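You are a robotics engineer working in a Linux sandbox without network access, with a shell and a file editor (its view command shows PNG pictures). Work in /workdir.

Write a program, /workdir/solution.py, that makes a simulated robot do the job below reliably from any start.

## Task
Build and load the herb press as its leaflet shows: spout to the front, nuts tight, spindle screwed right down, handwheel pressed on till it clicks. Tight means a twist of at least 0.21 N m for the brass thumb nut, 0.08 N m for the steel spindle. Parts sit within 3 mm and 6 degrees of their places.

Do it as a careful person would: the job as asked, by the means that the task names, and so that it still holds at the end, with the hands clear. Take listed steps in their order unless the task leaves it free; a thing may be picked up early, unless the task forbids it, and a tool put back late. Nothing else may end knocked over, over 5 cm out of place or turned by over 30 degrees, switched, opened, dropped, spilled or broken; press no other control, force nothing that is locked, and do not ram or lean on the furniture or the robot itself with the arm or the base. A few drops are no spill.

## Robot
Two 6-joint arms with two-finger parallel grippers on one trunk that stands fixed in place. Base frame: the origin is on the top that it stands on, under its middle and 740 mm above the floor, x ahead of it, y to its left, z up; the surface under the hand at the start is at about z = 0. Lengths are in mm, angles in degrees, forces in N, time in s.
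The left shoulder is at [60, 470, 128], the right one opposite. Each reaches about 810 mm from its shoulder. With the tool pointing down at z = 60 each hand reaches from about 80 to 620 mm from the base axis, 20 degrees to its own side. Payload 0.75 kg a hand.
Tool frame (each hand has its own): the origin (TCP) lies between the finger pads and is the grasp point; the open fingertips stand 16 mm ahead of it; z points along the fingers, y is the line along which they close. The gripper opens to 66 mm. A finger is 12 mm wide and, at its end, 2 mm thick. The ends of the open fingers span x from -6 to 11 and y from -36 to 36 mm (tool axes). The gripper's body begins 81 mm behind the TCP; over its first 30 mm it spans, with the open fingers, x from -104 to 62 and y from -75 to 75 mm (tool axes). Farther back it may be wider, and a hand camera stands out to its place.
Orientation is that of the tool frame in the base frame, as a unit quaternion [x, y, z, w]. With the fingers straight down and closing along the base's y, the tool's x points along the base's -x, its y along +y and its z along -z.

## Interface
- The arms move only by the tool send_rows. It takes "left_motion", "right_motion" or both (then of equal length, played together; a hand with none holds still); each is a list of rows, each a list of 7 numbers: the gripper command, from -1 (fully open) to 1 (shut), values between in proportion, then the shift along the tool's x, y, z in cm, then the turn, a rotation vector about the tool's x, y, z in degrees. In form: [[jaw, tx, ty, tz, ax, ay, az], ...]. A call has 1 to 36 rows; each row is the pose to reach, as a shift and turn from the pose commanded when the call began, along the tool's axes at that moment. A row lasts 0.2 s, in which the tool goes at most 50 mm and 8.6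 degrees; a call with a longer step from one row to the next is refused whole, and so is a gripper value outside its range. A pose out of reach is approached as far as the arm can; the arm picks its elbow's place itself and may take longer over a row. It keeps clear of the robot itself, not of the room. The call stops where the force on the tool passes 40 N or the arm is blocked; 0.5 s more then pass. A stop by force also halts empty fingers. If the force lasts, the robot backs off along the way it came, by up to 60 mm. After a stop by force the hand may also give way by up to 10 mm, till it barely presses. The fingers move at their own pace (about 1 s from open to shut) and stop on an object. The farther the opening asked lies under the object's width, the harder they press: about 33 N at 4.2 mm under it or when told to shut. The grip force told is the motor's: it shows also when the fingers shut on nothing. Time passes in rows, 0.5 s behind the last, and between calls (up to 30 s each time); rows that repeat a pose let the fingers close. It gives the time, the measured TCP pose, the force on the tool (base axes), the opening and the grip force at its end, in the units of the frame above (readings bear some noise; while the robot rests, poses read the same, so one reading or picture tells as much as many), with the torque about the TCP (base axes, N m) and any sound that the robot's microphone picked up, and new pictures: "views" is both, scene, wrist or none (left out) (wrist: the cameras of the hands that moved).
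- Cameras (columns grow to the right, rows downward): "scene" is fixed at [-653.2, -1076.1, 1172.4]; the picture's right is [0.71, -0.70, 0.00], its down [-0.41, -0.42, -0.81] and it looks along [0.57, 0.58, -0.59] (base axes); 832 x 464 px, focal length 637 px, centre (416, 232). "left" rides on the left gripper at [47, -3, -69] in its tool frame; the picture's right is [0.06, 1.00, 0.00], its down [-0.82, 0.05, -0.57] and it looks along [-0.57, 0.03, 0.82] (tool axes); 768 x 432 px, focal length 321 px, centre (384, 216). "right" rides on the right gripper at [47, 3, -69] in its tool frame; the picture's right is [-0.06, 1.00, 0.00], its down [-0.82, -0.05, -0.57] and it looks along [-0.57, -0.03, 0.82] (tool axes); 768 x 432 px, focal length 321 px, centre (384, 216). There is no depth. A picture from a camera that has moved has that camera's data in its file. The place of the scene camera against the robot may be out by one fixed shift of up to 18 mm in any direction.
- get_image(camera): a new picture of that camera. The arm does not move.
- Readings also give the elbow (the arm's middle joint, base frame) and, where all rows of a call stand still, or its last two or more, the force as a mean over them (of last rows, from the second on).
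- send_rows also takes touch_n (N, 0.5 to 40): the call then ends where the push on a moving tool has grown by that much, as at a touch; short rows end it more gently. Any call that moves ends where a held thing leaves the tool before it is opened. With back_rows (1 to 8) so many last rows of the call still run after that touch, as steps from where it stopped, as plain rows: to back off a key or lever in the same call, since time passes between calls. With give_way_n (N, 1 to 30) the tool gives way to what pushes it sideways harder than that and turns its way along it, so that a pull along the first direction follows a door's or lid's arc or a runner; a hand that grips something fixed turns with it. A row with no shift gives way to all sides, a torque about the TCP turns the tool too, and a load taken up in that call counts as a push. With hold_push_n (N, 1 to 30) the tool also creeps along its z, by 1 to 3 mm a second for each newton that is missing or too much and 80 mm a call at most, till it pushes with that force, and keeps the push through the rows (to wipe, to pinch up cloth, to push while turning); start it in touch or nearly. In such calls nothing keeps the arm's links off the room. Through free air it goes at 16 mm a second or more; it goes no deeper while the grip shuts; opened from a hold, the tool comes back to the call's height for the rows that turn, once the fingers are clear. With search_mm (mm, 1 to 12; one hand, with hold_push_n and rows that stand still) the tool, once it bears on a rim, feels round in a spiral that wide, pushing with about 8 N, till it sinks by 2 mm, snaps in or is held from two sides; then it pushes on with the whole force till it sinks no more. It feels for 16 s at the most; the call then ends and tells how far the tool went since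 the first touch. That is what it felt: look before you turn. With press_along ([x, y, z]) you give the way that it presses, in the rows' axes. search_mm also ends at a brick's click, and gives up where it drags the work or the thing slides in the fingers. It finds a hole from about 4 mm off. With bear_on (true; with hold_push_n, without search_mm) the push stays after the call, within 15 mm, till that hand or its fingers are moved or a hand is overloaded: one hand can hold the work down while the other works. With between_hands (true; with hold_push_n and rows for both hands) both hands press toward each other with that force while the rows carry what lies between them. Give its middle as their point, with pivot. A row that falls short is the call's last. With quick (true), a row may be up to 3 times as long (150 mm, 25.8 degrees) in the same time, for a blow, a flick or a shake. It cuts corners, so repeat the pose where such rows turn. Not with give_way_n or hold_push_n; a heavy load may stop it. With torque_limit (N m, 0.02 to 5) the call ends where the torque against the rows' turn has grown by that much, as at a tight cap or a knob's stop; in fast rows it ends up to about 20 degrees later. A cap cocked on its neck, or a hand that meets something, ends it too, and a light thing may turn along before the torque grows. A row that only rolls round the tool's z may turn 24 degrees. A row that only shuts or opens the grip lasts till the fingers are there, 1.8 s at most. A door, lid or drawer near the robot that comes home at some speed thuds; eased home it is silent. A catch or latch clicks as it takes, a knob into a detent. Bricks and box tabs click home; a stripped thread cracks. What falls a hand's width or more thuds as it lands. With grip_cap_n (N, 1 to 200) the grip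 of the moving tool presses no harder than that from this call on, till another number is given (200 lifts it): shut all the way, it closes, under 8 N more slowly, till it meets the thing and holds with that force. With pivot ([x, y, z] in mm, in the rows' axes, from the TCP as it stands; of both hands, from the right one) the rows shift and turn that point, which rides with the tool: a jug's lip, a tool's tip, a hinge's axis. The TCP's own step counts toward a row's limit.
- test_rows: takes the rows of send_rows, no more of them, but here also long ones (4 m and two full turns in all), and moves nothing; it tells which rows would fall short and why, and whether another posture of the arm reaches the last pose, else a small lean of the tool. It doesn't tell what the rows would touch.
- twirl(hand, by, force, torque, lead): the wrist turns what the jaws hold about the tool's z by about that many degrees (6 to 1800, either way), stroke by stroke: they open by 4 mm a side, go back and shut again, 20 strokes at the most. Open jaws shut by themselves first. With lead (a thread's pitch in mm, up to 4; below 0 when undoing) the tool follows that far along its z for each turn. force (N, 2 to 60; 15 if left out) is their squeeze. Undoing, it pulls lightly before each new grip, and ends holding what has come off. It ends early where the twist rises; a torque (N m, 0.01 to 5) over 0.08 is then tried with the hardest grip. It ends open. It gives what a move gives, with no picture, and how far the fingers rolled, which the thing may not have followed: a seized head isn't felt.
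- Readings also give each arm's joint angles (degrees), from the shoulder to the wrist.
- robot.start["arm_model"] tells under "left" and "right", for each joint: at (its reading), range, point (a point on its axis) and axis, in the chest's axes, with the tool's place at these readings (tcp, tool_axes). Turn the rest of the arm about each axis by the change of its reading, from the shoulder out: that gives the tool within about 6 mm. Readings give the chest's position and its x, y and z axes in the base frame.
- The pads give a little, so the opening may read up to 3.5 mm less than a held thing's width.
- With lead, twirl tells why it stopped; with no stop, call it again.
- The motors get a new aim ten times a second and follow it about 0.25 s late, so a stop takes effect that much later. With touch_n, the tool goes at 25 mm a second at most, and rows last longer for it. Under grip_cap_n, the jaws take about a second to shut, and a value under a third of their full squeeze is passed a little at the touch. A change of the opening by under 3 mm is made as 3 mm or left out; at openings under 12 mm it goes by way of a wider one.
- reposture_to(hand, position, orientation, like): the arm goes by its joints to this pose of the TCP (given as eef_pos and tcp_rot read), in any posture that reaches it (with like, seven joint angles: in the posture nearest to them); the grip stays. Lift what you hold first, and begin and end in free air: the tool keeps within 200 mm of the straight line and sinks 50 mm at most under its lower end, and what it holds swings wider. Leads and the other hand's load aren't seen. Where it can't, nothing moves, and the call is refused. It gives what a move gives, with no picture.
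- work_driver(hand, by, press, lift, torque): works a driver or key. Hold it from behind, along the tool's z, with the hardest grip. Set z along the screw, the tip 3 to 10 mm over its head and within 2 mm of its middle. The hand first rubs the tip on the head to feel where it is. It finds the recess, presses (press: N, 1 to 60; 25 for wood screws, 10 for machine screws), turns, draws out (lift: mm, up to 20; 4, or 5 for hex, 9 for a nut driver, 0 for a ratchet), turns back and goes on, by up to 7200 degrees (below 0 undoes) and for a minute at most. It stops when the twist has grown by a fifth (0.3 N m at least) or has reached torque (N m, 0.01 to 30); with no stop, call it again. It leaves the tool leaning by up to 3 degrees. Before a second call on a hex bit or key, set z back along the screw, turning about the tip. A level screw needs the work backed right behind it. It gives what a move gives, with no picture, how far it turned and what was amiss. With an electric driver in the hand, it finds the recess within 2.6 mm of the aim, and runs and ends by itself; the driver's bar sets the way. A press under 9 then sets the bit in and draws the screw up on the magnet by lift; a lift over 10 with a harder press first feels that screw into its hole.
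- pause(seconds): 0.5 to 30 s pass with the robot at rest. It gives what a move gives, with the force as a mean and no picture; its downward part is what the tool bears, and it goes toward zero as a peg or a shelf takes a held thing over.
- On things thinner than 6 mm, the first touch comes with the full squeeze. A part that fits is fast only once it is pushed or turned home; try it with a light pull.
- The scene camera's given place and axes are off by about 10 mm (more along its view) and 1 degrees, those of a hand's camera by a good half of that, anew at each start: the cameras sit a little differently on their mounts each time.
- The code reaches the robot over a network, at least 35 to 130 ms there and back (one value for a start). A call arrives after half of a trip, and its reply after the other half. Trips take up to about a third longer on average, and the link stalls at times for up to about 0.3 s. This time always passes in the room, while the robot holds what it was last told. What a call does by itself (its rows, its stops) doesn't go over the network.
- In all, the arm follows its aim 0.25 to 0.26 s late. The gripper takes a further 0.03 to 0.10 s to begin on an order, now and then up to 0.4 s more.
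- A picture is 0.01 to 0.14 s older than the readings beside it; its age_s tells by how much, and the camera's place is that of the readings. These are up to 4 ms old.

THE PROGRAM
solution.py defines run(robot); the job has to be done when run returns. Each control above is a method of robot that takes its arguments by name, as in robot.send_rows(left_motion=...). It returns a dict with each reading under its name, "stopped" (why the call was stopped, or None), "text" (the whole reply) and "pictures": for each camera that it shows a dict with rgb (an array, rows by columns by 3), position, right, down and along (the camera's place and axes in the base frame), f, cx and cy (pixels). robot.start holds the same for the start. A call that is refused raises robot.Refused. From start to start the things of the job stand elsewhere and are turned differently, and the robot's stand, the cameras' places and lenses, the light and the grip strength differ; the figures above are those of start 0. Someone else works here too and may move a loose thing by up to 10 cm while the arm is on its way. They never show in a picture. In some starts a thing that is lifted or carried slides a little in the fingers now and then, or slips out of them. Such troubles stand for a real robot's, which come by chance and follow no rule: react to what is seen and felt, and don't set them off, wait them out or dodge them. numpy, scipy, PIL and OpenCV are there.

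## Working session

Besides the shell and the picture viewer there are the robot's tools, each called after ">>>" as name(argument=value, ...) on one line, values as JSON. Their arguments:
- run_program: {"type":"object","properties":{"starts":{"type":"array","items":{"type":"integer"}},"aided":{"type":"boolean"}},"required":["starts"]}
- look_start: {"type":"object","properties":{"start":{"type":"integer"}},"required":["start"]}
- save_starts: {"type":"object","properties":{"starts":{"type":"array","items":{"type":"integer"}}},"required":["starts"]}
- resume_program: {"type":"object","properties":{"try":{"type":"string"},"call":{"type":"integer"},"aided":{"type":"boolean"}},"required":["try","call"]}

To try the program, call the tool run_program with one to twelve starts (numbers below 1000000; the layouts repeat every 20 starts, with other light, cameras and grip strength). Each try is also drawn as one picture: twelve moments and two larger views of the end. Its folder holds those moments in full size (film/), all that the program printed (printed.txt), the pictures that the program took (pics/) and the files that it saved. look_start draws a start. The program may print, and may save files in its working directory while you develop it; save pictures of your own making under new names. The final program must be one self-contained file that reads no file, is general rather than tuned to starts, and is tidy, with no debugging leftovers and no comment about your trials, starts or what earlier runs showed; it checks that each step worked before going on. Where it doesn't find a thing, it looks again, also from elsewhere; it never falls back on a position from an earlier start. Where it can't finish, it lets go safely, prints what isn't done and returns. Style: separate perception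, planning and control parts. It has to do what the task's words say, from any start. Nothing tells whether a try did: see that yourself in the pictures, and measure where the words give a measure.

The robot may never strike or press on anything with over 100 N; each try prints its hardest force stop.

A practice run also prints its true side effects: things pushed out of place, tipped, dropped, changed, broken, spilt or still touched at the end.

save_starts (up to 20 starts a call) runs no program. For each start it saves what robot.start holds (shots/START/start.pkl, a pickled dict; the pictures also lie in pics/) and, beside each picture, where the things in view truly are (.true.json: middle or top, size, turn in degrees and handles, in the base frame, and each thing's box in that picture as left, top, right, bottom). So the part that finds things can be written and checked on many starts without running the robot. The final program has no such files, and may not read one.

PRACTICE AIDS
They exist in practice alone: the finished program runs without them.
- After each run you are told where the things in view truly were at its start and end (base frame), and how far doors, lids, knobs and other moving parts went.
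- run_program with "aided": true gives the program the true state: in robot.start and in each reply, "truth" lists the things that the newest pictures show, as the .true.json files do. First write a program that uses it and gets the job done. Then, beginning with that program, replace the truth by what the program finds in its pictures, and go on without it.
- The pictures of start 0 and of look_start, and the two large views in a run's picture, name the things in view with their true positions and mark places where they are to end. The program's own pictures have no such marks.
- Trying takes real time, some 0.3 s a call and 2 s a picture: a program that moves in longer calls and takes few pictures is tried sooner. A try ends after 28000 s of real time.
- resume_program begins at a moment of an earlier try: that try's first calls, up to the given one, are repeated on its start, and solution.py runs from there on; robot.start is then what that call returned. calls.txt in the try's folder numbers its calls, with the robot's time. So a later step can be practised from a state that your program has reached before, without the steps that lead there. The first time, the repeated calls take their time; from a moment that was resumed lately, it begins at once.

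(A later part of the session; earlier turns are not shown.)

```bash
cd /workdir && cat src/d_planning.py src/e_control.py
```

```text
# ======================================================================================
# Planning: which hand takes a part, how, and along which way
# ======================================================================================

def opening(grasp):
    """How far the fingers open to pass a part."""
    return min(grasp.width + 13, FULL_GAP)


def shortfall(value, wanted):
    return max(1 - value / wanted, 0) ** 2


class Obstacles:
    """Points on all that a hand must keep clear of, except one thing."""

    def __init__(self, scene, without=None):
        self.known = np.vstack([body.cloud for body in scene.bodies(without) + ROBOT_BODIES])
        self.guessed = scene.table.cloud

    @staticmethod
    def _clearance(body, cloud):
        low, high = body.bounds
        near = cloud[(cloud[:, 2] > low[2] - 30) & (cloud[:, 1] > low[1] - 30) & (cloud[:, 1] < high[1] + 30)]
        near = near[(near[:, 0] > low[0] - 30) & (near[:, 0] < high[0] + 30)]
        return min(body.distance(near).min(), 30) if len(near) else 30

    def cost(self, tool, gap):
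        """How cramped a hand is at this pose; infinite where it would touch something."""
        fingers, palm = Body(finger_shape(round(gap)), tool), Body(PALM, tool)
        of_fingers = self._clearance(fingers, self.known)
        of_palm = min(self._clearance(palm, self.known), palm.bounds[0][2])
        if of_fingers < -0.3 or of_palm < 4 or fingers.bounds[0][2] < 0.5:
            return np.inf
        return (2 * shortfall(of_fingers, 7) + 3 * shortfall(of_palm, 25)
                + shortfall(self._clearance(fingers, self.guessed), 9)
                + shortfall(self._clearance(palm, self.guessed), 20))

    def clearance(self, tool, gap, hold=None):
        """The least distance from a hand, with what it holds, to anything."""
        bodies = [Body(finger_shape(round(gap)), tool), Body(PALM, tool)]
        bodies += [Body(hold.thing.kind.shape, tool @ hold.grip)] if hold else []
        return min(min(self._clearance(body, self.known), self._clearance(body, self.guessed) + 6,
                       body.bounds[0][2]) for body in bodies)


@dataclass
class Move:
    """One carry: an arm takes a thing by a grasp to a goal, which is a stopover unless it is final."""
    arm: object
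    grasp: Grasp
    goal: np.ndarray
    final: bool = True


class Planner:
    """Chooses grasps, stopovers and routes."""

    STOPOVER_COST, MARGIN = 3.0, 20.0

    def __init__(self, scene, arms):
        self.scene, self.arms = scene, arms

    @staticmethod
    def posture_cost(arm, tool, rise, least_slack):
        """How awkward a pose of the tool, and the pose so much above it, are for an arm."""
        if tool[2, 2] > -0.45:
            return np.inf
        slack = min(arm.calibration.slack(shifted(tool, z * UP)) for z in (0, rise))
        if slack < least_slack:
            return np.inf
        q, off_plumb = arm.calibration.rough_joints(tool), np.pi - tilt_of(tool)
        return (1.5 * shortfall(slack, 14) + 0.25 * (q[5] / np.pi) ** 2 + 0.3 * (q[3] / np.pi) ** 2
                + 0.5 * (off_plumb / (25 * DEG)) ** 2 + 80 * tool[2, 1] ** 2)

    def best_twin(self, arm, kind, pose, tool_in_part, gap, obstacles, rise, least_slack=-5):
        """Of the poses that are the same to a part as this one, the handiest: (cost, pose)."""
        options = [(self.posture_cost(arm, pose @ twin @ tool_in_part, rise, least_slack), pose @ twin)
                   for twin in kind.twins]
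        best = np.inf, None
        for cost, option in sorted(options, key=lambda item: item[0]):
            if cost >= best[0]:
                break
            cost += obstacles.cost(option @ tool_in_part, gap)
            if cost < best[0]:
                best = cost, option
        return best

    def _costs(self, kind, pose, obstacles, rise, choices):
        """The cost of each (arm, grasp) for a part at this pose, where it is possible."""
        costs = {}
        for arm, k in choices:
            grasp = kind.grasps[k]
            costs[arm, k], _ = self.best_twin(arm, kind, pose, grasp.pose, opening(grasp), obstacles, rise, 0)
        return {choice: cost for choice, cost in costs.items() if cost < np.inf}

    def _choices(self, kind, most_lean=np.pi):
        return [(arm, k) for arm in self.arms for k, grasp in enumerate(kind.grasps) if abs(grasp.lean) <= most_lean]

    def regrasp(self, thing, most_lean):
        """The handiest way to take hold of a thing where it is."""
        costs = self._costs(thing.kind, thing.pose, Obstacles(self.scene, thing), 12, self._choices(thing.kind, most_lean))
        if not costs:
            raise Trouble(f"no hand reaches the {thing.kind.name}")
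        arm, k = min(costs, key=lambda choice: costs[choice] + abs(thing.kind.grasps[choice[1]].lean) / (2 * DEG))
        return Move(arm, thing.kind.grasps[k], thing.pose)

    def carry(self, thing, goal, rise):
        """The next move that brings a thing toward its goal, and the cost of the whole way."""
        kind, obstacles = thing.kind, Obstacles(self.scene, thing)
        picks = self._costs(kind, thing.pose, obstacles, 15, self._choices(kind))
        places = self._costs(kind, goal, obstacles, rise, self._choices(kind))
        options = [(picks[arm, k] + cost, Move(arm, kind.grasps[k], goal))
                   for (arm, k), cost in places.items() if (arm, k) in picks]
        direct = min([cost for cost, _ in options], default=np.inf)
        if picks and places and direct > min(picks.values()) + min(places.values()) + self.STOPOVER_COST + 0.5:
            options += self._stopovers(thing, obstacles, picks, places)
        if not options:
            raise Trouble(f"no way was found to bring the {kind.name} to its place")
        return min(options, key=lambda option: option[0])

    def _stopovers(self, thing, obstacles, picks, places):
        """Ways by a spot on the table where the part is put down and taken anew."""
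        kind = thing.kind
        picks, places = ({choice: costs[choice] for choice in sorted(costs, key=costs.get)[:30]}
                         for costs in (picks, places))
        turns = [frame(rotation=rot_z(yaw * DEG)) for yaw in range(0, 360, 45)]
        rests = [] if kind is SPINDLE else turns[:1] if kind.round else turns
        if tilt_of(thing.pose) > 0.5 or kind is SPINDLE:
            rests += [turn @ rest for turn in turns for rest in kind.tipped]
        options = []
        for spot in self._free_spots(kind, obstacles, *(min(costs, key=costs.get)[0] for costs in (picks, places))):
            for pose in (shifted(rest, spot - carry(rest, (0, 0, kind.height / 2)) * [1, 1, 0]) for rest in rests):
                down, up = (self._costs(kind, pose, obstacles, 15, costs) for costs in (picks, places))
                if down and up:
                    arm, k = min(down, key=lambda choice: down[choice] + picks[choice])
                    cost = down[arm, k] + picks[arm, k] + min(up[choice] + places[choice] for choice in up)
                    options.append((cost + self.STOPOVER_COST, Move(arm, kind.grasps[k], pose, final=False)))
        return options

    def _free_spots(self, kind, obstacles, *arms, count=5):
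        """A few spots of bare table, apart from each other, that are near to these arms."""
        spots = level_grid((110, -380), (520, 380), 15, 0).reshape(-1, 3)
        room = np.minimum(cKDTree(obstacles.known[:, :2]).query(spots[:, :2])[0],
                          [self.scene.table.room_at(spot) for spot in spots]) - kind.span
        reach = np.max([np.linalg.norm((spots - arm.linkage.shoulder)[:, :2], axis=1) for arm in arms], axis=0)
        cost = np.maximum(reach - 500, 0) / 40 + np.maximum(55 - room, 0) / 25 + np.abs(spots[:, 0] - 250) / 500
        chosen = []
        for spot in spots[room > 10][np.argsort(cost[room > 10])]:
            if len(chosen) < count and all(np.linalg.norm(spot - other) > 40 for other in chosen):
                chosen.append(spot)
        return chosen

    def viewpoint(self, arm, point, distance, slant, heading=None):
        """A handy pose from which a hand's camera sees a point from this far, this much off the vertical."""
        obstacles, options = Obstacles(self.scene), []
        ahead = np.arctan2(*(point - arm.linkage.shoulder)[1::-1])
        for turn, pitch in itertools.product(range(-120, 121, 30) if heading is None else [heading], range(-30, 41, 10)):
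            facing = rot_z(ahead + turn * DEG)
            eye = point + distance * facing @ [-np.sin(slant), 0, np.cos(slant)]
            axes = facing @ rot_y(-pitch * DEG) @ FINGERS_DOWN
            tool = arm.calibration.reachable(frame(eye - axes @ arm.camera.mount[:3, 3], axes))
            aside = carry(inverse(tool @ arm.camera.mount), point)
            aside = np.linalg.norm(aside[:2]) / max(aside[2], 1)
            cost = self.posture_cost(arm, tool, 0, -5) + 6 * aside ** 2 + 0.3 * np.linalg.norm(
                twist_between(arm.pose, tool)[3:])
            if cost < np.inf and aside < 0.45 and obstacles.clearance(tool, arm.gap) > 12:
                options.append((cost, tool))
        return min(options, key=lambda option: option[0])[1] if options else None

    def route(self, arm, tool, hold=None):
        """Postures that take an arm, clear of everything, to a pose of its tool."""
        obstacles = Obstacles(self.scene, hold.thing if hold else None)
        start, goal = arm.q, arm.calibration.posture(tool)
        best = -np.inf, None
        for inward, level in itertools.product((0, 90, -70), (0, 110, 150, 190, 230, 280)):
            way = self._climb(arm, start, level, inward) + self._climb(arm, goal, level, inward)[::-1]
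            margin, least = self._margin(arm, way, obstacles, hold)
            if margin >= 0:
                return way[1:]
            if least > 0 and margin > best[0]:
                best = margin, way[1:]
        if best[1] is None:
            raise Trouble(f"the {arm.side} arm finds no free way")
        return best[1]

    def _climb(self, arm, q, level, inward):
        """Postures from q straight up to a level, and there in toward the shoulder."""
        pose = arm.calibration.pose(q)
        poses = [shifted(pose, rise * UP) for rise in stations(0, max(level - pose[2, 3], 0), 45)]
        if inward:
            poses.append(shifted(poses[-1], inward * unit((arm.linkage.shoulder - pose[:3, 3]) * [1, 1, 0])))
        return [q] + [arm.calibration.posture(pose) for pose in poses[1:]]

    def _margin(self, arm, way, obstacles, hold):
        """By how much a way is clearer than it need be, and its least clearance; near its ends less is asked."""
        postures = [way[0]]
        for a, b in zip(way, way[1:]):
            postures += list(np.linspace(a, b, int(np.abs((b - a) * [5, 5, 5, 2, 2, 1]).max() / 0.17) + 2)[1:])
        poses = np.array([arm.calibration.pose(q) for q in postures])
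        gone = np.r_[0, np.cumsum(np.linalg.norm(np.diff(poses[:, :3, 3], axis=0), axis=1))]
        clear = np.array([obstacles.clearance(pose, arm.gap, hold) for pose in poses])
        wanted = np.minimum(np.minimum(clear[0] + 0.25 * gone, clear[-1] + 0.25 * (gone[-1] - gone)) - 4, self.MARGIN)
        return (clear - wanted).min(), clear.min() - min(clear[0], clear[-1], 2) + 2
# ======================================================================================
# Control: moving a soft arm with friction in its joints
# ======================================================================================

class Arm:
    """One arm. Poses given to it and told by it are true ones, in the frame of the table."""

    ROW_SHIFT, ROW_TURN, ROWS = 48.0, 8.3 * DEG, 20
    SHOULDER = np.eye(6)[1]
    STIFFNESS = np.array([5, 5, 6.5, 1, 1, 0.22]) * 1000 / DEG
    SHAKE = np.array([0.2, 0, 0.42, 0.3, 0.5, 0.35]) * DEG

    def __init__(self, robot, side):
        self.robot, self.side = robot, side
        start = robot.start
        self.linkage = Linkage(np.add(start["chest position"], start["arm_model"][side]["point"][1]))
        self.camera = Camera(side, self.linkage)
        self.calibration = self.camera.calibration
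        self.jaw, self.clicks = -1.0, 0
        self.lead_trim = {True: np.zeros(6), False: np.zeros(6)}
        self._read(start)
        self._guess_aim()

    # ---- readings

    def _read(self, reply):
        self.reply = reply
        angles = np.delete(reply[f"{self.side}_joint angles"], 2) * DEG
        q = angles * ([-1, 1, 1, -1, 1, -1] if self.side == "left" else 1)
        pose = frame(reply[f"{self.side}_eef_pos"], Rotation.from_quat(reply[f"{self.side}_tcp_rot"]).as_matrix())
        weights = np.r_[np.full(3, 1 / 0.08), np.full(3, 1 / (0.06 * DEG))]
        slope = np.vstack([self.linkage.jacobian(q) * weights[:, None], np.eye(6) / (0.035 * DEG)])
        miss = np.r_[twist_between(self.linkage.forward(q), pose) * weights, np.zeros(6)]
        self.q = q + np.linalg.lstsq(slope, miss, rcond=None)[0]
        self.gap = float(reply[f"{self.side}_finger_gap"])

    def _play(self, rows, **options):
        """Plays rows; tells whether they ran to their end."""
        try:
            self._read(self.robot.send_rows(**{f"{self.side}_motion": rows}, **options))
        except self.robot.Refused as refusal:
            raise Trouble(f"a move was refused: {refusal}") from None
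        self.steady = False
        self.clicks += "click" in self.heard or "snap" in self.heard
        return not self.reply["stopped"] and "short by" not in self.heard

    @property
    def pose(self):
        return self.calibration.pose(self.q)

    @property
    def heard(self):
        return self.reply["text"].lower()

    def look(self):
        return Shot(self.robot.get_image(camera=self.side)["pictures"][self.side], self.camera, self.q, self.gap)

    # ---- the motors' aim

    def _lead(self, q, rising):
        """How far the aim has to be ahead of a joint to keep it turning against weight and friction."""
        load = np.hypot(*(self.linkage.forward(q)[:2, 3] - self.linkage.shoulder[:2])) / 490
        sag = np.array([0, 1.15 * load, 0.45, 0, 0, 0])
        friction = np.array([0.11, 0.4 + 0.45 * load, 0.35, 0.14, 0.2, 0.15])
        trim = np.where(rising, self.lead_trim[True], self.lead_trim[False])
        return (np.where(rising, friction, -friction) - sag) * DEG + trim

    def _middle(self, q):
        """The aim at which the joints rest at q with no load on their friction."""
        return q + (self._lead(q, True) + self._lead(q, False)) / 2

    def _trim(self, rising, short):
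        """Learns from joints that fell short; in an outstretched arm, elbow and wrist scatter too much to tell."""
        trust = min(2 * np.sin((self.q[2] - Linkage.CRANK) / 2), 1) ** 2
        short = np.clip(short, -0.4 * DEG, 0.4 * DEG) * [1, 1, trust, 1, trust, 1]
        self.lead_trim[rising] = np.clip(self.lead_trim[rising] + short, -DEG, DEG)

    def _guess_aim(self):
        self.aim, self.aim_known, self.steady = self._middle(self.q), False, False

    def renew_aim(self):
        """After a call that ended early, gives the motors an aim that is known again."""
        if not self.aim_known:
            pose = self.linkage.forward(self.aim)
            try:
                self._read(self.robot.reposture_to(
                    hand=self.side, position=pose[:3, 3].tolist(),
                    orientation=Rotation.from_matrix(pose[:3, :3]).as_quat().tolist(),
                    like=self.reply[f"{self.side}_joint angles"]))
                self.aim_known = True
            except self.robot.Refused:
                pass

    def _steps(self, start, end, pace=1.0):
        """The postures from start to end that are a row's length apart."""
        for count in itertools.count(1):
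            path = np.linspace(start, end, count + 1)
            poses = [self.linkage.forward(q) for q in path]
            twists = np.array([twist_between(a, b) for a, b in zip(poses, poses[1:])])
            if (np.linalg.norm(twists[:, :3], axis=1).max() < pace * self.ROW_SHIFT
                    and np.linalg.norm(twists[:, 3:], axis=1).max() < pace * self.ROW_TURN
                    and np.abs(path[1] - path[0]).max() < 14 * DEG):
                return list(path[1:])

    def send(self, aims, **options):
        """Sends the motors along these aims; tells whether they were all played."""
        aims = [q for a, b in zip([self.aim, *aims], aims) for q in self._steps(a, b)]
        for first in range(0, len(aims), self.ROWS):
            origin, rows = inverse(self.linkage.forward(self.aim)), []
            for aim in aims[first:first + self.ROWS]:
                step = origin @ self.linkage.forward(aim)
                rows.append([self.jaw, *(step[:3, 3] / 10).tolist(), *(rot_log(step[:3, :3]) / DEG).tolist()])
            played, self.aim = self._play(rows, **options), aim
            astray = np.linalg.norm(twist_between(self.linkage.forward(aim), self.linkage.forward(self.q))[:3])
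            if not played or astray > 45 or np.abs(aim - self.q)[3::2].max() > 15 * DEG:
                self._guess_aim()
                return False
        return True

    def follow(self, path, learn=0.5, rest=1, **options):
        """Takes the joints through these readings, with the aim leading each by its friction."""
        aims, aim, last = [], self.aim, self.q
        moved, rising = np.zeros(6, bool), np.zeros(6, bool)
        for q in path:
            turning = np.abs(q - last) > 0.015 * DEG
            rising, moved = np.where(turning, q > last, rising), moved | turning
            aim, last = np.where(turning, q + self._lead(q, rising), aim), np.where(turning, q, last)
            aims.append(aim)
        if not self.send(aims + [aim] * rest, **options):
            return False
        for way in (True, False):
            self._trim(way, learn * (last - self.q) * (moved & (rising == way)))
        return True

    # ---- moves

    def swing(self, postures, pace=0.9):
        """Moves through free air, joint by joint, from posture to posture."""
        self.renew_aim()
        return self.follow([q for a, b in zip([self.q, *postures], postures) for q in self._steps(a, b, pace)], 0.3)

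    def glide(self, pose, step=20.0, learn=0.3, **options):
        """Moves the tool along a straight line."""
        start, twist = self.pose, twist_between(self.pose, pose)
        count = int(max(np.linalg.norm(twist[:3]) / step, np.linalg.norm(twist[3:]) / (5 * DEG))) + 1
        poses = [displaced(start, twist * (k + 1) / count) for k in range(count)]
        return self.follow([self.calibration.posture(p) for p in poses], learn, **options)

    def _nodded(self, q, point, z):
        """The posture q with the shoulder turned so that a point that rides with the tool is at a height."""
        for _ in range(2):
            here = carry(self.calibration.pose(q), point)
            q = q + self.SHOULDER * (z - here[2]) / self.linkage.jacobian(q, here)[2, 1]
        return q

    def height(self, point):
        return carry(self.pose, point)[2]

    def _near(self, pose, point, across, turn):
        """Whether the shoulder alone would bring the tool to a pose, within so many mm and degrees."""
        goal = carry(pose, point)
        there = self.calibration.pose(self._nodded(self.q, point, goal[2]))
        return (np.linalg.norm(carry(there, point) - goal) < across
                and np.linalg.norm(twist_between(there, pose)[3:]) < turn * DEG)

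    def align(self, pose, point, hover, across=0.5, turn=0.6, tries=7):
        """Hovers so that the shoulder alone can bring the tool down to a pose.

        A fading shake leaves the other joints in the middle of their friction, where they stay put on the
        way down. across bounds the error, in mm, of a point that rides with the tool, turn the tool's in degrees.
        """
        pose = self.calibration.reachable(pose, point)
        waiting = self._nodded(self.calibration.joints(pose), point, carry(pose, point)[2] + hover)
        if np.linalg.norm(twist_between(self.pose, self.calibration.pose(waiting))[:3]) > 4:
            self.glide(self.calibration.pose(waiting), step=8)
        for _ in range(tries):
            if (self.steady or across > 1) and self._near(pose, point, across, turn):
                return True
            if not -0.35 * DEG < self.q[1] - waiting[1] < 0.15 * DEG:
                self.follow([np.where(self.SHOULDER, waiting, self.q)], rest=0)
            middle = self._middle(np.where(self.SHOULDER, self.q, waiting))
            self.steady = self.send([middle + swing * self.SHAKE for swing in (-1.5, 1.2, -0.9, 0.65, -0.4, 0.2, 0)])
            for way in (True, False):
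                self._trim(way, 0.55 * (waiting - self.q) * (1 - self.SHOULDER))
        return self._near(pose, point, across, turn)

    def dip(self, point, z, within=0.5, press=5.0):
        """Lowers a point to a height by the shoulder alone; gives how far above it the point stays.

        The motor's aim goes no more than press mm beyond where the arm should come free.
        """
        start = self.height(point)
        if start > z + within:
            raised = np.clip(300 * (self.aim - self._middle(self.q))[2] - 1.5, 0, 6)
            drops = stations(0, max(start - z - 1.5 - raised, 0.3), 2.5)[1:]
            self.follow([self._nodded(self.q, point, start - drop) for drop in drops], learn=0)
        for _ in range(8):
            above = self.height(point) - z
            more = min(above, 2.0, press)
            if above <= within or more < 0.3 or self.thrust > 14:
                break
            press -= more
            self.send([self.aim + self._nodded(self.q, point, self.height(point) - more) - self.q])
        return self.height(point) - z

    def set_gap(self, gap, **options):
        """Opens or shuts the fingers while the arm stands still."""
        self.jaw = float(np.clip(1 - 2 * gap / FULL_GAP, -1, 1))
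        self.send([self.aim] * 2, **options)

    def roll(self, angle, pace, sink=0.0, **options):
        """Works the fingers, then turns the last joint to an angle, at so many degrees a row, while sinking.

        Tells whether the joint got there.
        """
        turn = angle - self.q[5]
        shares = np.linspace(0, 1, int(abs(turn) / (pace * DEG)) + 2)
        rows = [[self.jaw, 0, 0, share * sink / 10, 0, 0, share * turn / DEG] for share in shares]
        played = self._play(rows, **options)
        self.aim = self.linkage.solve(self.linkage.forward(self.aim) @ frame(sink * UP, rot_z(turn)))
        if not played:
            self._guess_aim()
        return played and abs(angle - self.q[5]) < 4 * DEG

    @property
    def twist(self):
        """The torque with which the hand turns what it holds."""
        return -np.dot(self.reply[f"{self.side}_moment"], self.pose[:3, 2])

    @property
    def thrust(self):
        """The force with which the hand presses down."""
        return self.reply[f"{self.side}_force"][2]

    def push(self, force):
        """Winds the motors' aim on so that the tool, which bears on something, presses down by so much harder."""
        self.send([self.aim - force * self.linkage.jacobian(self.q)[2] / self.STIFFNESS] * 2)
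```

```bash
cd /workdir && cat src/f_skills.py src/g_job.py
```

```text
# ======================================================================================
# Control: picking, inserting, screwing and pressing
# ======================================================================================

class Worker:
    """The two arms and what they can do. One works while the other waits at its side."""

    SURVEY = ((130, 230, 270, 0, -6, 0), (240, 240, 280, 0, 0, 0), (340, 260, 280, 0, 5, 0),
              (420, 240, 290, 0, 20, 0), (340, 90, 290, -10, 25, 0), (290, 60, 260, -30, 0, 0),
              (170, 70, 260, -20, 0, 0), (340, 130, 250, -60, 0, -60), (330, 100, 240, -60, 0, 70))
    REST = (270, 450, 270, 0, 0, 0)
    SEARCH_SPOTS = tuple(itertools.product((30, 250, 470), (-400, -140, 140, 400), [0]))
    FAR_VIEWS = ((260, 30, 0), (260, 30, 50), (260, 30, -50), (330, 40, 0), (300, 20, None))
    NEAR_VIEWS = ((170, 30, 45), (170, 30, -45), (180, 30, 0), (190, 30, 100), (190, 30, -100), (220, 40, None))
    CHECK_VIEWS = ((190, 12, None), (200, 30, 60), (200, 30, -60))
    INSPECTION_RISE, STROKE = 55.0, 160 * DEG
    NEAR_MISSES = ((0, 0), (0, 0), (-1, 0), (1, 0), (0, 1), (0, -1), (-1.4, 1.4), (1.4, -1.4), (1.4, 1.4), (-1.4, -1.4))

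    def __init__(self, robot):
        self.arms = [Arm(robot, side) for side in ("left", "right")]
        self.scene = self.planner = self.hold = None
        self.busy = None

    # ---- getting about

    @staticmethod
    def station(arm, x, y, z, yaw, pitch, roll):
        """A pose of the left tool, mirrored for the right."""
        side = np.sign(arm.linkage.shoulder[1])
        axes = rot_z(side * yaw * DEG) @ rot_y(-pitch * DEG) @ FINGERS_DOWN @ rot_z(side * roll * DEG)
        return frame((x, side * y, z), axes)

    def travel(self, arm, tool):
        if self.busy not in (None, arm):
            self.rest(self.busy)
        self.busy = arm
        if not arm.swing(self.planner.route(arm, tool, self.hold), 0.5 if self.hold else 0.9):
            self.check_hold(arm)
            raise Trouble(f"the {arm.side} arm did not get to where it was sent")

    def rest(self, arm):
        self.travel(arm, self.station(arm, *self.REST))
        self.busy = None

    def look(self, arm):
        shot = arm.look()
        self.scene.sight(shot)
        return shot

    # ---- finding things

    def survey(self):
        """Looks over the table with both hands, and finds the base and the parts."""
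        shots = {}
        self.arms[1].swing([self.arms[1].calibration.joints(self.station(self.arms[1], *self.REST))])
        for arm in self.arms:
            shots[arm] = []
            for station in self.SURVEY:
                arm.swing([arm.calibration.joints(self.station(arm, *station))])
                shots[arm].append(arm.look())
            arm.swing([arm.calibration.joints(self.station(arm, *self.REST))])
        self.scene = first_scene([(arm.camera, shots[arm]) for arm in self.arms])
        self.planner = Planner(self.scene, self.arms)

    def nearest_arms(self, point):
        return sorted(self.arms, key=lambda arm: np.linalg.norm(point - arm.linkage.shoulder) - 90 * (arm is self.busy))

    def view(self, arm, point, distance, slant, heading=None):
        """A shot of a point; None if the hand can't get to such a view of it."""
        tool = self.planner.viewpoint(arm, point, distance, slant * DEG, heading)
        if tool is None:
            return None
        try:
            self.travel(arm, tool)
        except Trouble:
            return None
        return self.look(arm)

    def views(self, point, choices, count=2):
        """So many shots of a point, from the first of these views that a hand can get to."""
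        shots = (self.view(arm, point, *choice) for arm in self.nearest_arms(point) for choice in choices)
        return list(itertools.islice(filter(None, shots), count))

    def search(self, thing):
        """Looks for a thing around where it was last and then all over the table, and closely at what seems to be it."""
        last, known, shots = thing.pose, self.scene.bodies(thing) + ROBOT_BODIES, []
        spot = thing.middle * [1, 1, 0]
        for arm in self.arms:
            arm.set_gap(FULL_GAP)
        for centre in [spot, *sorted(np.array(self.SEARCH_SPOTS), key=lambda other: np.linalg.norm(other - spot))]:
            shots += self.views(centre, self.FAR_VIEWS)
            for _ in range(2):
                score, thing.pose = find_stray(shots, thing, known, centre, 170)
                if score < 0.28:
                    break
                thing.lost = False
                shots += self.views(thing.middle, self.NEAR_VIEWS)
                score, thing.pose = find_stray(shots, thing, known, thing.middle, 45 + thing.kind.span)
                if score > 0.35:
                    return
                thing.lost = True
            thing.pose = last
        raise Trouble(f"the {thing.kind.name} was not found")

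    def check_place(self, thing, place):
        """Makes sure, from more sides if need be, that a thing sits at a place."""
        arm, kind, seen = self.busy, thing.kind, None
        wanted = Thing(kind, place)
        thing.pose, thing.lost = place, False
        others = (self.view(arm, wanted.top, *view) for view in self.CHECK_VIEWS)
        for shot in filter(None, itertools.chain([] if kind is PAN else [self.look(arm)], others)):
            if kind in (BAG, DIVIDER):
                if self.scene.shows_inside(shot, thing):
                    return
                continue
            pose = self.scene.locate(shot, thing, (1.8, 1.8, 1.8), (1, 1, 1 if kind.round else 3))
            if pose is not None:
                seen = Thing(kind, pose)
                turn = np.linalg.norm(twist_between(place, pose)[3:] * [1, 1, not kind.round])
                if np.linalg.norm(seen.top - wanted.top) < 3 and turn < 3.5 * DEG:
                    thing.pose = pose
                    return
        if seen is None:
            raise Lost(thing, "is not in its place")
        thing.pose = seen.pose
        raise Trouble(f"the {kind.name} sits badly")

    # ---- picking

    def approach(self, thing, move, hover):
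        """Brings the open fingers to above a thing, looking at it on the way; gives the tool's pose for the grasp."""
        arm, grasp, kind = move.arm, move.grasp, thing.kind
        gap = opening(grasp)
        _, pose = self.planner.best_twin(arm, kind, thing.pose, grasp.pose, gap, Obstacles(self.scene, thing), 12)
        if pose is None:
            raise Trouble(f"the {kind.name} can't be reached")
        thing.pose, tool = pose, pose @ grasp.pose
        depth = thing.body.bounds[1][2] - Body(finger_shape(round(gap)), tool).bounds[0][2]
        arm.set_gap(gap)
        self.travel(arm, shifted(tool, (depth + 28) * UP))
        for shift in ((3, 3, 1.5), (1, 1, 0.8)):
            upright = kind.round and plumb(thing.pose)
            seen = self.scene.locate(self.look(arm), thing, shift, (0.2, 0.2, 0.1 if upright else 1.5 * shift[0]))
            if seen is None:
                raise Lost(thing, "is not where it was")
            thing.pose, tool = seen, seen @ grasp.pose
            arm.align(shifted(tool, depth * UP), FINGERTIPS, hover, across=1.8, turn=1.5, tries=3)
        return tool

    def pick(self, thing, move):
        arm, grasp = move.arm, move.grasp
        tool = self.approach(thing, move, 5)
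        arm.align(tool, FINGERTIPS, 4, across=0.6 if thing.kind in (NUT, SPINDLE) else 1.2, turn=0.7, tries=5)
        short = arm.dip(FINGERTIPS, carry(tool, FINGERTIPS)[2])
        hold = Hold(thing, grasp, arm.pose)
        if short > 3 or not self._shut_on(arm, grasp):
            arm.set_gap(opening(grasp))
            self.withdraw(arm, thing)
            raise Lost(thing, "was missed by the fingers")
        self.hold = hold

    @staticmethod
    def _shut_on(arm, grasp):
        arm.set_gap(0)
        return -4.5 < arm.gap - grasp.width < 3

    def lift(self, arm):
        """Draws the held thing up, clear of whatever peg or hole it stood on, and sees how it sits."""
        arm.glide(shifted(arm.pose, (self.hold.thing.kind.seat + 18) * UP), step=12)
        self.watch_hold(arm)

    def check_hold(self, arm):
        """Makes sure that what the hand held is still in it."""
        hold = self.hold
        if hold is not None:
            hold.thing.pose = arm.pose @ hold.grip
            if arm.gap < max(hold.grasp.width - 6, 0.8) or "left the tool" in arm.heard:
                self.hold = None
                raise Lost(hold.thing, "slipped from the fingers")

    # ---- placing

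    def bring(self, arm, goal, entry):
        """Carries the held thing to above its goal; gives the twin of the goal that it faces."""
        hold = self.hold
        _, goal = self.planner.best_twin(arm, hold.thing.kind, goal, inverse(hold.grip), opening(hold.grasp),
                                         Obstacles(self.scene, hold.thing), entry + 4 - goal[2, 3])
        if goal is None:
            raise Trouble(f"the {hold.thing.kind.name} can't be brought to its place as it is held")
        self.travel(arm, hold.tool_for(shifted(goal, (entry + self.INSPECTION_RISE - goal[2, 3]) * UP)))
        return goal

    def watch_hold(self, arm):
        self.check_hold(arm)
        self.hold.measure(self.look(arm))

    def steer(self, arm, pose, across=0.5):
        """Brings the held thing to just above a pose, from where it can dip down to it."""
        hold = self.hold
        turn = max(across, 0.35 if hold.thing.kind is BEAM else 0.7)
        arm.align(hold.tool_for(pose), hold.foot, 4.5, across, turn)
        self.check_hold(arm)

    def lower(self, arm, goal):
        """Lowers the held thing straight down to a goal; tells whether it got there."""
        hold = self.hold
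        while True:
            level = max(goal[2, 3], arm.height(hold.foot) - 20)
            if arm.height(hold.foot) > level + 6:
                arm.glide(hold.tool_for(shifted(goal, (level + 2 - goal[2, 3]) * UP)), step=4, learn=0)
            short = arm.dip(hold.foot, level, within=0.5 if level == goal[2, 3] else 4)
            self.check_hold(arm)
            if short > 4 or level == goal[2, 3]:
                return short < 2.2

    def insert(self, arm, goal, entry):
        """Finds the way into a fit from above it, and lowers the held thing to its goal."""
        for attempt, miss in enumerate(self.NEAR_MISSES):
            mouth = shifted(goal, (*miss, entry - 1 - goal[2, 3]))
            if attempt % 2 == 0:
                self.inspect(arm, mouth)
            self.steer(arm, mouth, 2.0)
            if self.hold.seems_to_have_slid(self.look(arm)):
                self.inspect(arm, mouth)
            self.steer(arm, mouth)
            inside = max(entry - 6, goal[2, 3])
            if arm.dip(self.hold.foot, inside) < 2.2 and (inside == goal[2, 3] or self.lower(arm, goal)):
                return
            arm.glide(self.hold.tool_for(shifted(mouth, 8 * UP)), step=8)
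        raise Trouble(f"the {self.hold.thing.kind.name} does not go into its place")

    def inspect(self, arm, mouth):
        """Looks at the held thing from so high up that what it goes into isn't behind it in the picture."""
        if arm.height(self.hold.foot) < mouth[2, 3] + self.INSPECTION_RISE - 15:
            arm.glide(self.hold.tool_for(shifted(mouth, self.INSPECTION_RISE * UP)))
        self.watch_hold(arm)

    def let_go(self, arm):
        """Opens the fingers and draws the hand back."""
        hold, self.hold = self.hold, None
        hold.thing.pose = arm.pose @ hold.grip
        arm.set_gap(min(hold.grasp.width + 9, FULL_GAP))
        self.withdraw(arm, hold.thing)

    def withdraw(self, arm, thing):
        depth = thing.body.bounds[1][2] - Body(finger_shape(round(arm.gap)), arm.pose).bounds[0][2]
        if thing.kind is PILLAR and thing.pose[2, 3] > 6:
            depth += ROD_TOP - BEAM_TOP + 18
        arm.renew_aim()
        arm.glide(shifted(arm.pose, (max(depth, 0) + 22) * UP), step=8)

    def put_down(self, arm, goal):
        """Stands the held thing on the table."""
        thing = self.hold.thing
        goal = self.bring(arm, goal, goal[2, 3])
        self.watch_hold(arm)
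        self.steer(arm, goal, 2.0)
        arm.dip(self.hold.foot, goal[2, 3] - 1.5, press=3)
        self.let_go(arm)
        thing.pose = goal

    def empty_hands(self):
        """Puts back where it came from what a hand still holds."""
        if self.hold is not None:
            arm, thing, origin = self.busy, self.hold.thing, self.hold.origin
            entry = origin[2, 3] + thing.kind.seat
            self.watch_hold(arm)
            self.insert(arm, self.bring(arm, origin, entry), entry)
            self.let_go(arm)

    def stand_clear(self):
        """Lets go of what is still held, once it bears on something, and takes the hands to the sides."""
        try:
            self.empty_hands()
        except Trouble:
            if self.hold is not None:
                arm = self.busy
                while arm.height(self.hold.foot) > 0 and arm.dip(self.hold.foot, arm.height(self.hold.foot) - 8, 3) < 4:
                    pass
                self.let_go(arm)
        if self.busy is not None:
            self.rest(self.busy)

    # ---- screwing and pressing

    def screw(self, thing, pitch, twist):
        """Runs a thing down its thread, stroke by stroke, till it has taken this twist in two grips running."""
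        move = self.planner.regrasp(thing, 9 * DEG)
        arm, sink, tight = move.arm, pitch * self.STROKE / np.pi, 0
        self.pick(thing, move)
        self.hold = None
        for _ in range(30):
            if tight or not arm.roll(self.STROKE, 10, sink, torque_limit=0.1):
                tight = tight + 1 if self._tighten(arm, twist) else 0
            else:
                thing.pose = shifted(thing.pose, -sink * UP)
            arm.set_gap(move.grasp.width + 11)
            if tight == 2 or not self._regrip(arm, thing, move.grasp):
                break
        arm.set_gap(move.grasp.width + 11)
        self.withdraw(arm, thing)
        if tight < 2:
            raise Trouble(f"the {thing.kind.name} is not tight")

    def _regrip(self, arm, thing, grasp):
        """Turns the open fingers back round a thing and shuts them on it where it now is; tells whether they hold it."""
        arm.renew_aim()
        if not arm.roll(-self.STROKE, 22):
            return False
        seen = self.scene.locate(self.look(arm), thing, (0.4, 0.4, 1.5), (0.1, 0.1, 0.1))
        if seen is not None:
            thing.pose = shifted(thing.pose, (seen[2, 3] - thing.pose[2, 3]) * UP)
        pinch, goal = carry(inverse(grasp.pose), grasp.pinch), carry(thing.pose, grasp.pinch)
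        miss = goal - carry(arm.pose, pinch)
        if np.linalg.norm(miss[:2]) > 2.2 or miss[2] > 2.2:
            arm.align(shifted(arm.pose, miss), pinch, 1.5, across=1.0, turn=1.5, tries=3)
        arm.dip(pinch, goal[2], within=1.2, press=2)
        return self._shut_on(arm, grasp) and np.linalg.norm((goal - carry(arm.pose, pinch))[:2]) < 4.5

    def _tighten(self, arm, twist):
        """Turns on by small steps; tells whether the twist came to well above the one asked."""
        enough, last, most, slipping = max(twist + 0.06, 0.18), 0.0, 0.0, 0
        for count in range(14):
            if most > twist + 0.11 or slipping > 2 or (count > 6 and most < 0.11) or arm.q[5] > self.STROKE + 6 * DEG:
                break
            arm.roll(arm.q[5] + 3.5 * DEG, 4)
            last, mean = arm.twist, (last + arm.twist) / 2
            slipping = slipping + 1 if most > max(mean, enough) else 0
            most = max(most, mean)
        return most > enough

    def press(self, thing):
        """Pushes on a thing's top with shut fingers, harder and harder, till it clicks."""
        move = self.planner.regrasp(thing, 17 * DEG)
        arm, axes = move.arm, self.approach(thing, move, 14)[:3, :3]
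        tip = np.array([3.4 - 4 * np.sign(axes[2, 0]), 0, FINGERTIP])
        clicks = arm.clicks
        arm.set_gap(0)
        arm.align(frame(thing.top - axes @ tip, axes), tip, 8, across=1.0, turn=1.5)
        arm.dip(tip, thing.top[2] - 2, press=3)
        touching = arm.aim
        for _ in range(12):
            if arm.clicks > clicks or arm.thrust > 34 or arm.reply["stopped"]:
                break
            arm.push(np.clip((38 - arm.thrust) / 4, 1.5, 5))
        arm.send([touching])
        self.withdraw(arm, thing)
        if arm.clicks == clicks:
            raise Trouble(f"the {thing.kind.name} does not click")
# ======================================================================================
# The job
# ======================================================================================

TRIES = 12


def place_of(scene, step, height=None):
    """Where a step's part is to sit, or to be at a height: on the base's axes, centred on the part that takes it."""
    pose = scene.base @ frame((*step.place[:2], height or step.place[2]))
    if step.on is not None:
        under = scene.in_press(step.on)
        pose[:2, 3] = (under.top if under.kind in (CYLINDER, SPINDLE) else under.pose[:3, 3])[:2]
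    return pose


def take_part(worker, things, goal, rise):
    """Takes up the handiest of these things so that it can reach a goal, by a stopover if need be."""
    for _ in range(4):
        plans = [(*worker.planner.carry(thing, goal, rise), thing) for thing in things]
        _, move, thing = min(plans, key=lambda plan: plan[0])
        worker.pick(thing, move)
        worker.lift(move.arm)
        if move.final:
            return move.arm, thing
        worker.put_down(move.arm, move.goal)
        things = [thing]
    raise Trouble(f"the {things[0].kind.name} can't be taken so that it reaches its place")


def part_already_set(worker, step):
    """Looks for any lost part of a step's kind; gives the part that is in the step's place already, if there is one."""
    for thing in worker.scene.loose(step.kind):
        highest = step.release if step.twist else step.place[2]
        place = place_of(worker.scene, step, np.clip(thing.pose[2, 3], step.place[2], highest))
        if np.linalg.norm((thing.middle - place[:3, 3])[:2]) < 40:
            with contextlib.suppress(Trouble):
                worker.check_place(thing, place)
                return thing
        if thing.lost:
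            worker.search(thing)
    return None


def set_part(worker, step):
    """Sets a step's part into its place, or onto the start of its thread; gives the part."""
    goal = place_of(worker.scene, step, step.release)
    arm, thing = take_part(worker, worker.scene.loose(step.kind), goal, step.entry + 6 - goal[2, 3])
    worker.insert(arm, worker.bring(arm, goal, step.entry), step.entry)
    worker.let_go(arm)
    worker.check_place(thing, goal if step.twist else place_of(worker.scene, step))
    return thing


def fit_part(worker, step):
    thing = part_already_set(worker, step) or set_part(worker, step)
    if step.twist or step.kind is HANDWHEEL:
        if step.twist:
            worker.screw(thing, step.pitch, step.twist)
        else:
            worker.press(thing)
        worker.check_place(thing, place_of(worker.scene, step))
    worker.scene.fitted.append(thing)


def persist(action, worker, *arguments):
    """Does something, and begins it anew with empty hands whenever it goes wrong, up to a limit."""
    for left in reversed(range(TRIES)):
        try:
            worker.empty_hands()
            return action(worker, *arguments)
        except Trouble as trouble:
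            if not left:
                raise
            print(f"Trying again: {trouble}.")


def run(robot):
    worker, steps = Worker(robot), list(LEAFLET)
    try:
        persist(Worker.survey, worker)
        while steps:
            persist(fit_part, worker, steps[0])
            del steps[0]
        print("The press is built and loaded.")
    except Trouble as trouble:
        print(f"Stopped: {trouble}. Not done: {', '.join(step.kind.name for step in steps)}.")
    try:
        worker.stand_clear()
    except Trouble as trouble:
        print(f"The hands could not be taken to the sides: {trouble}.")
```

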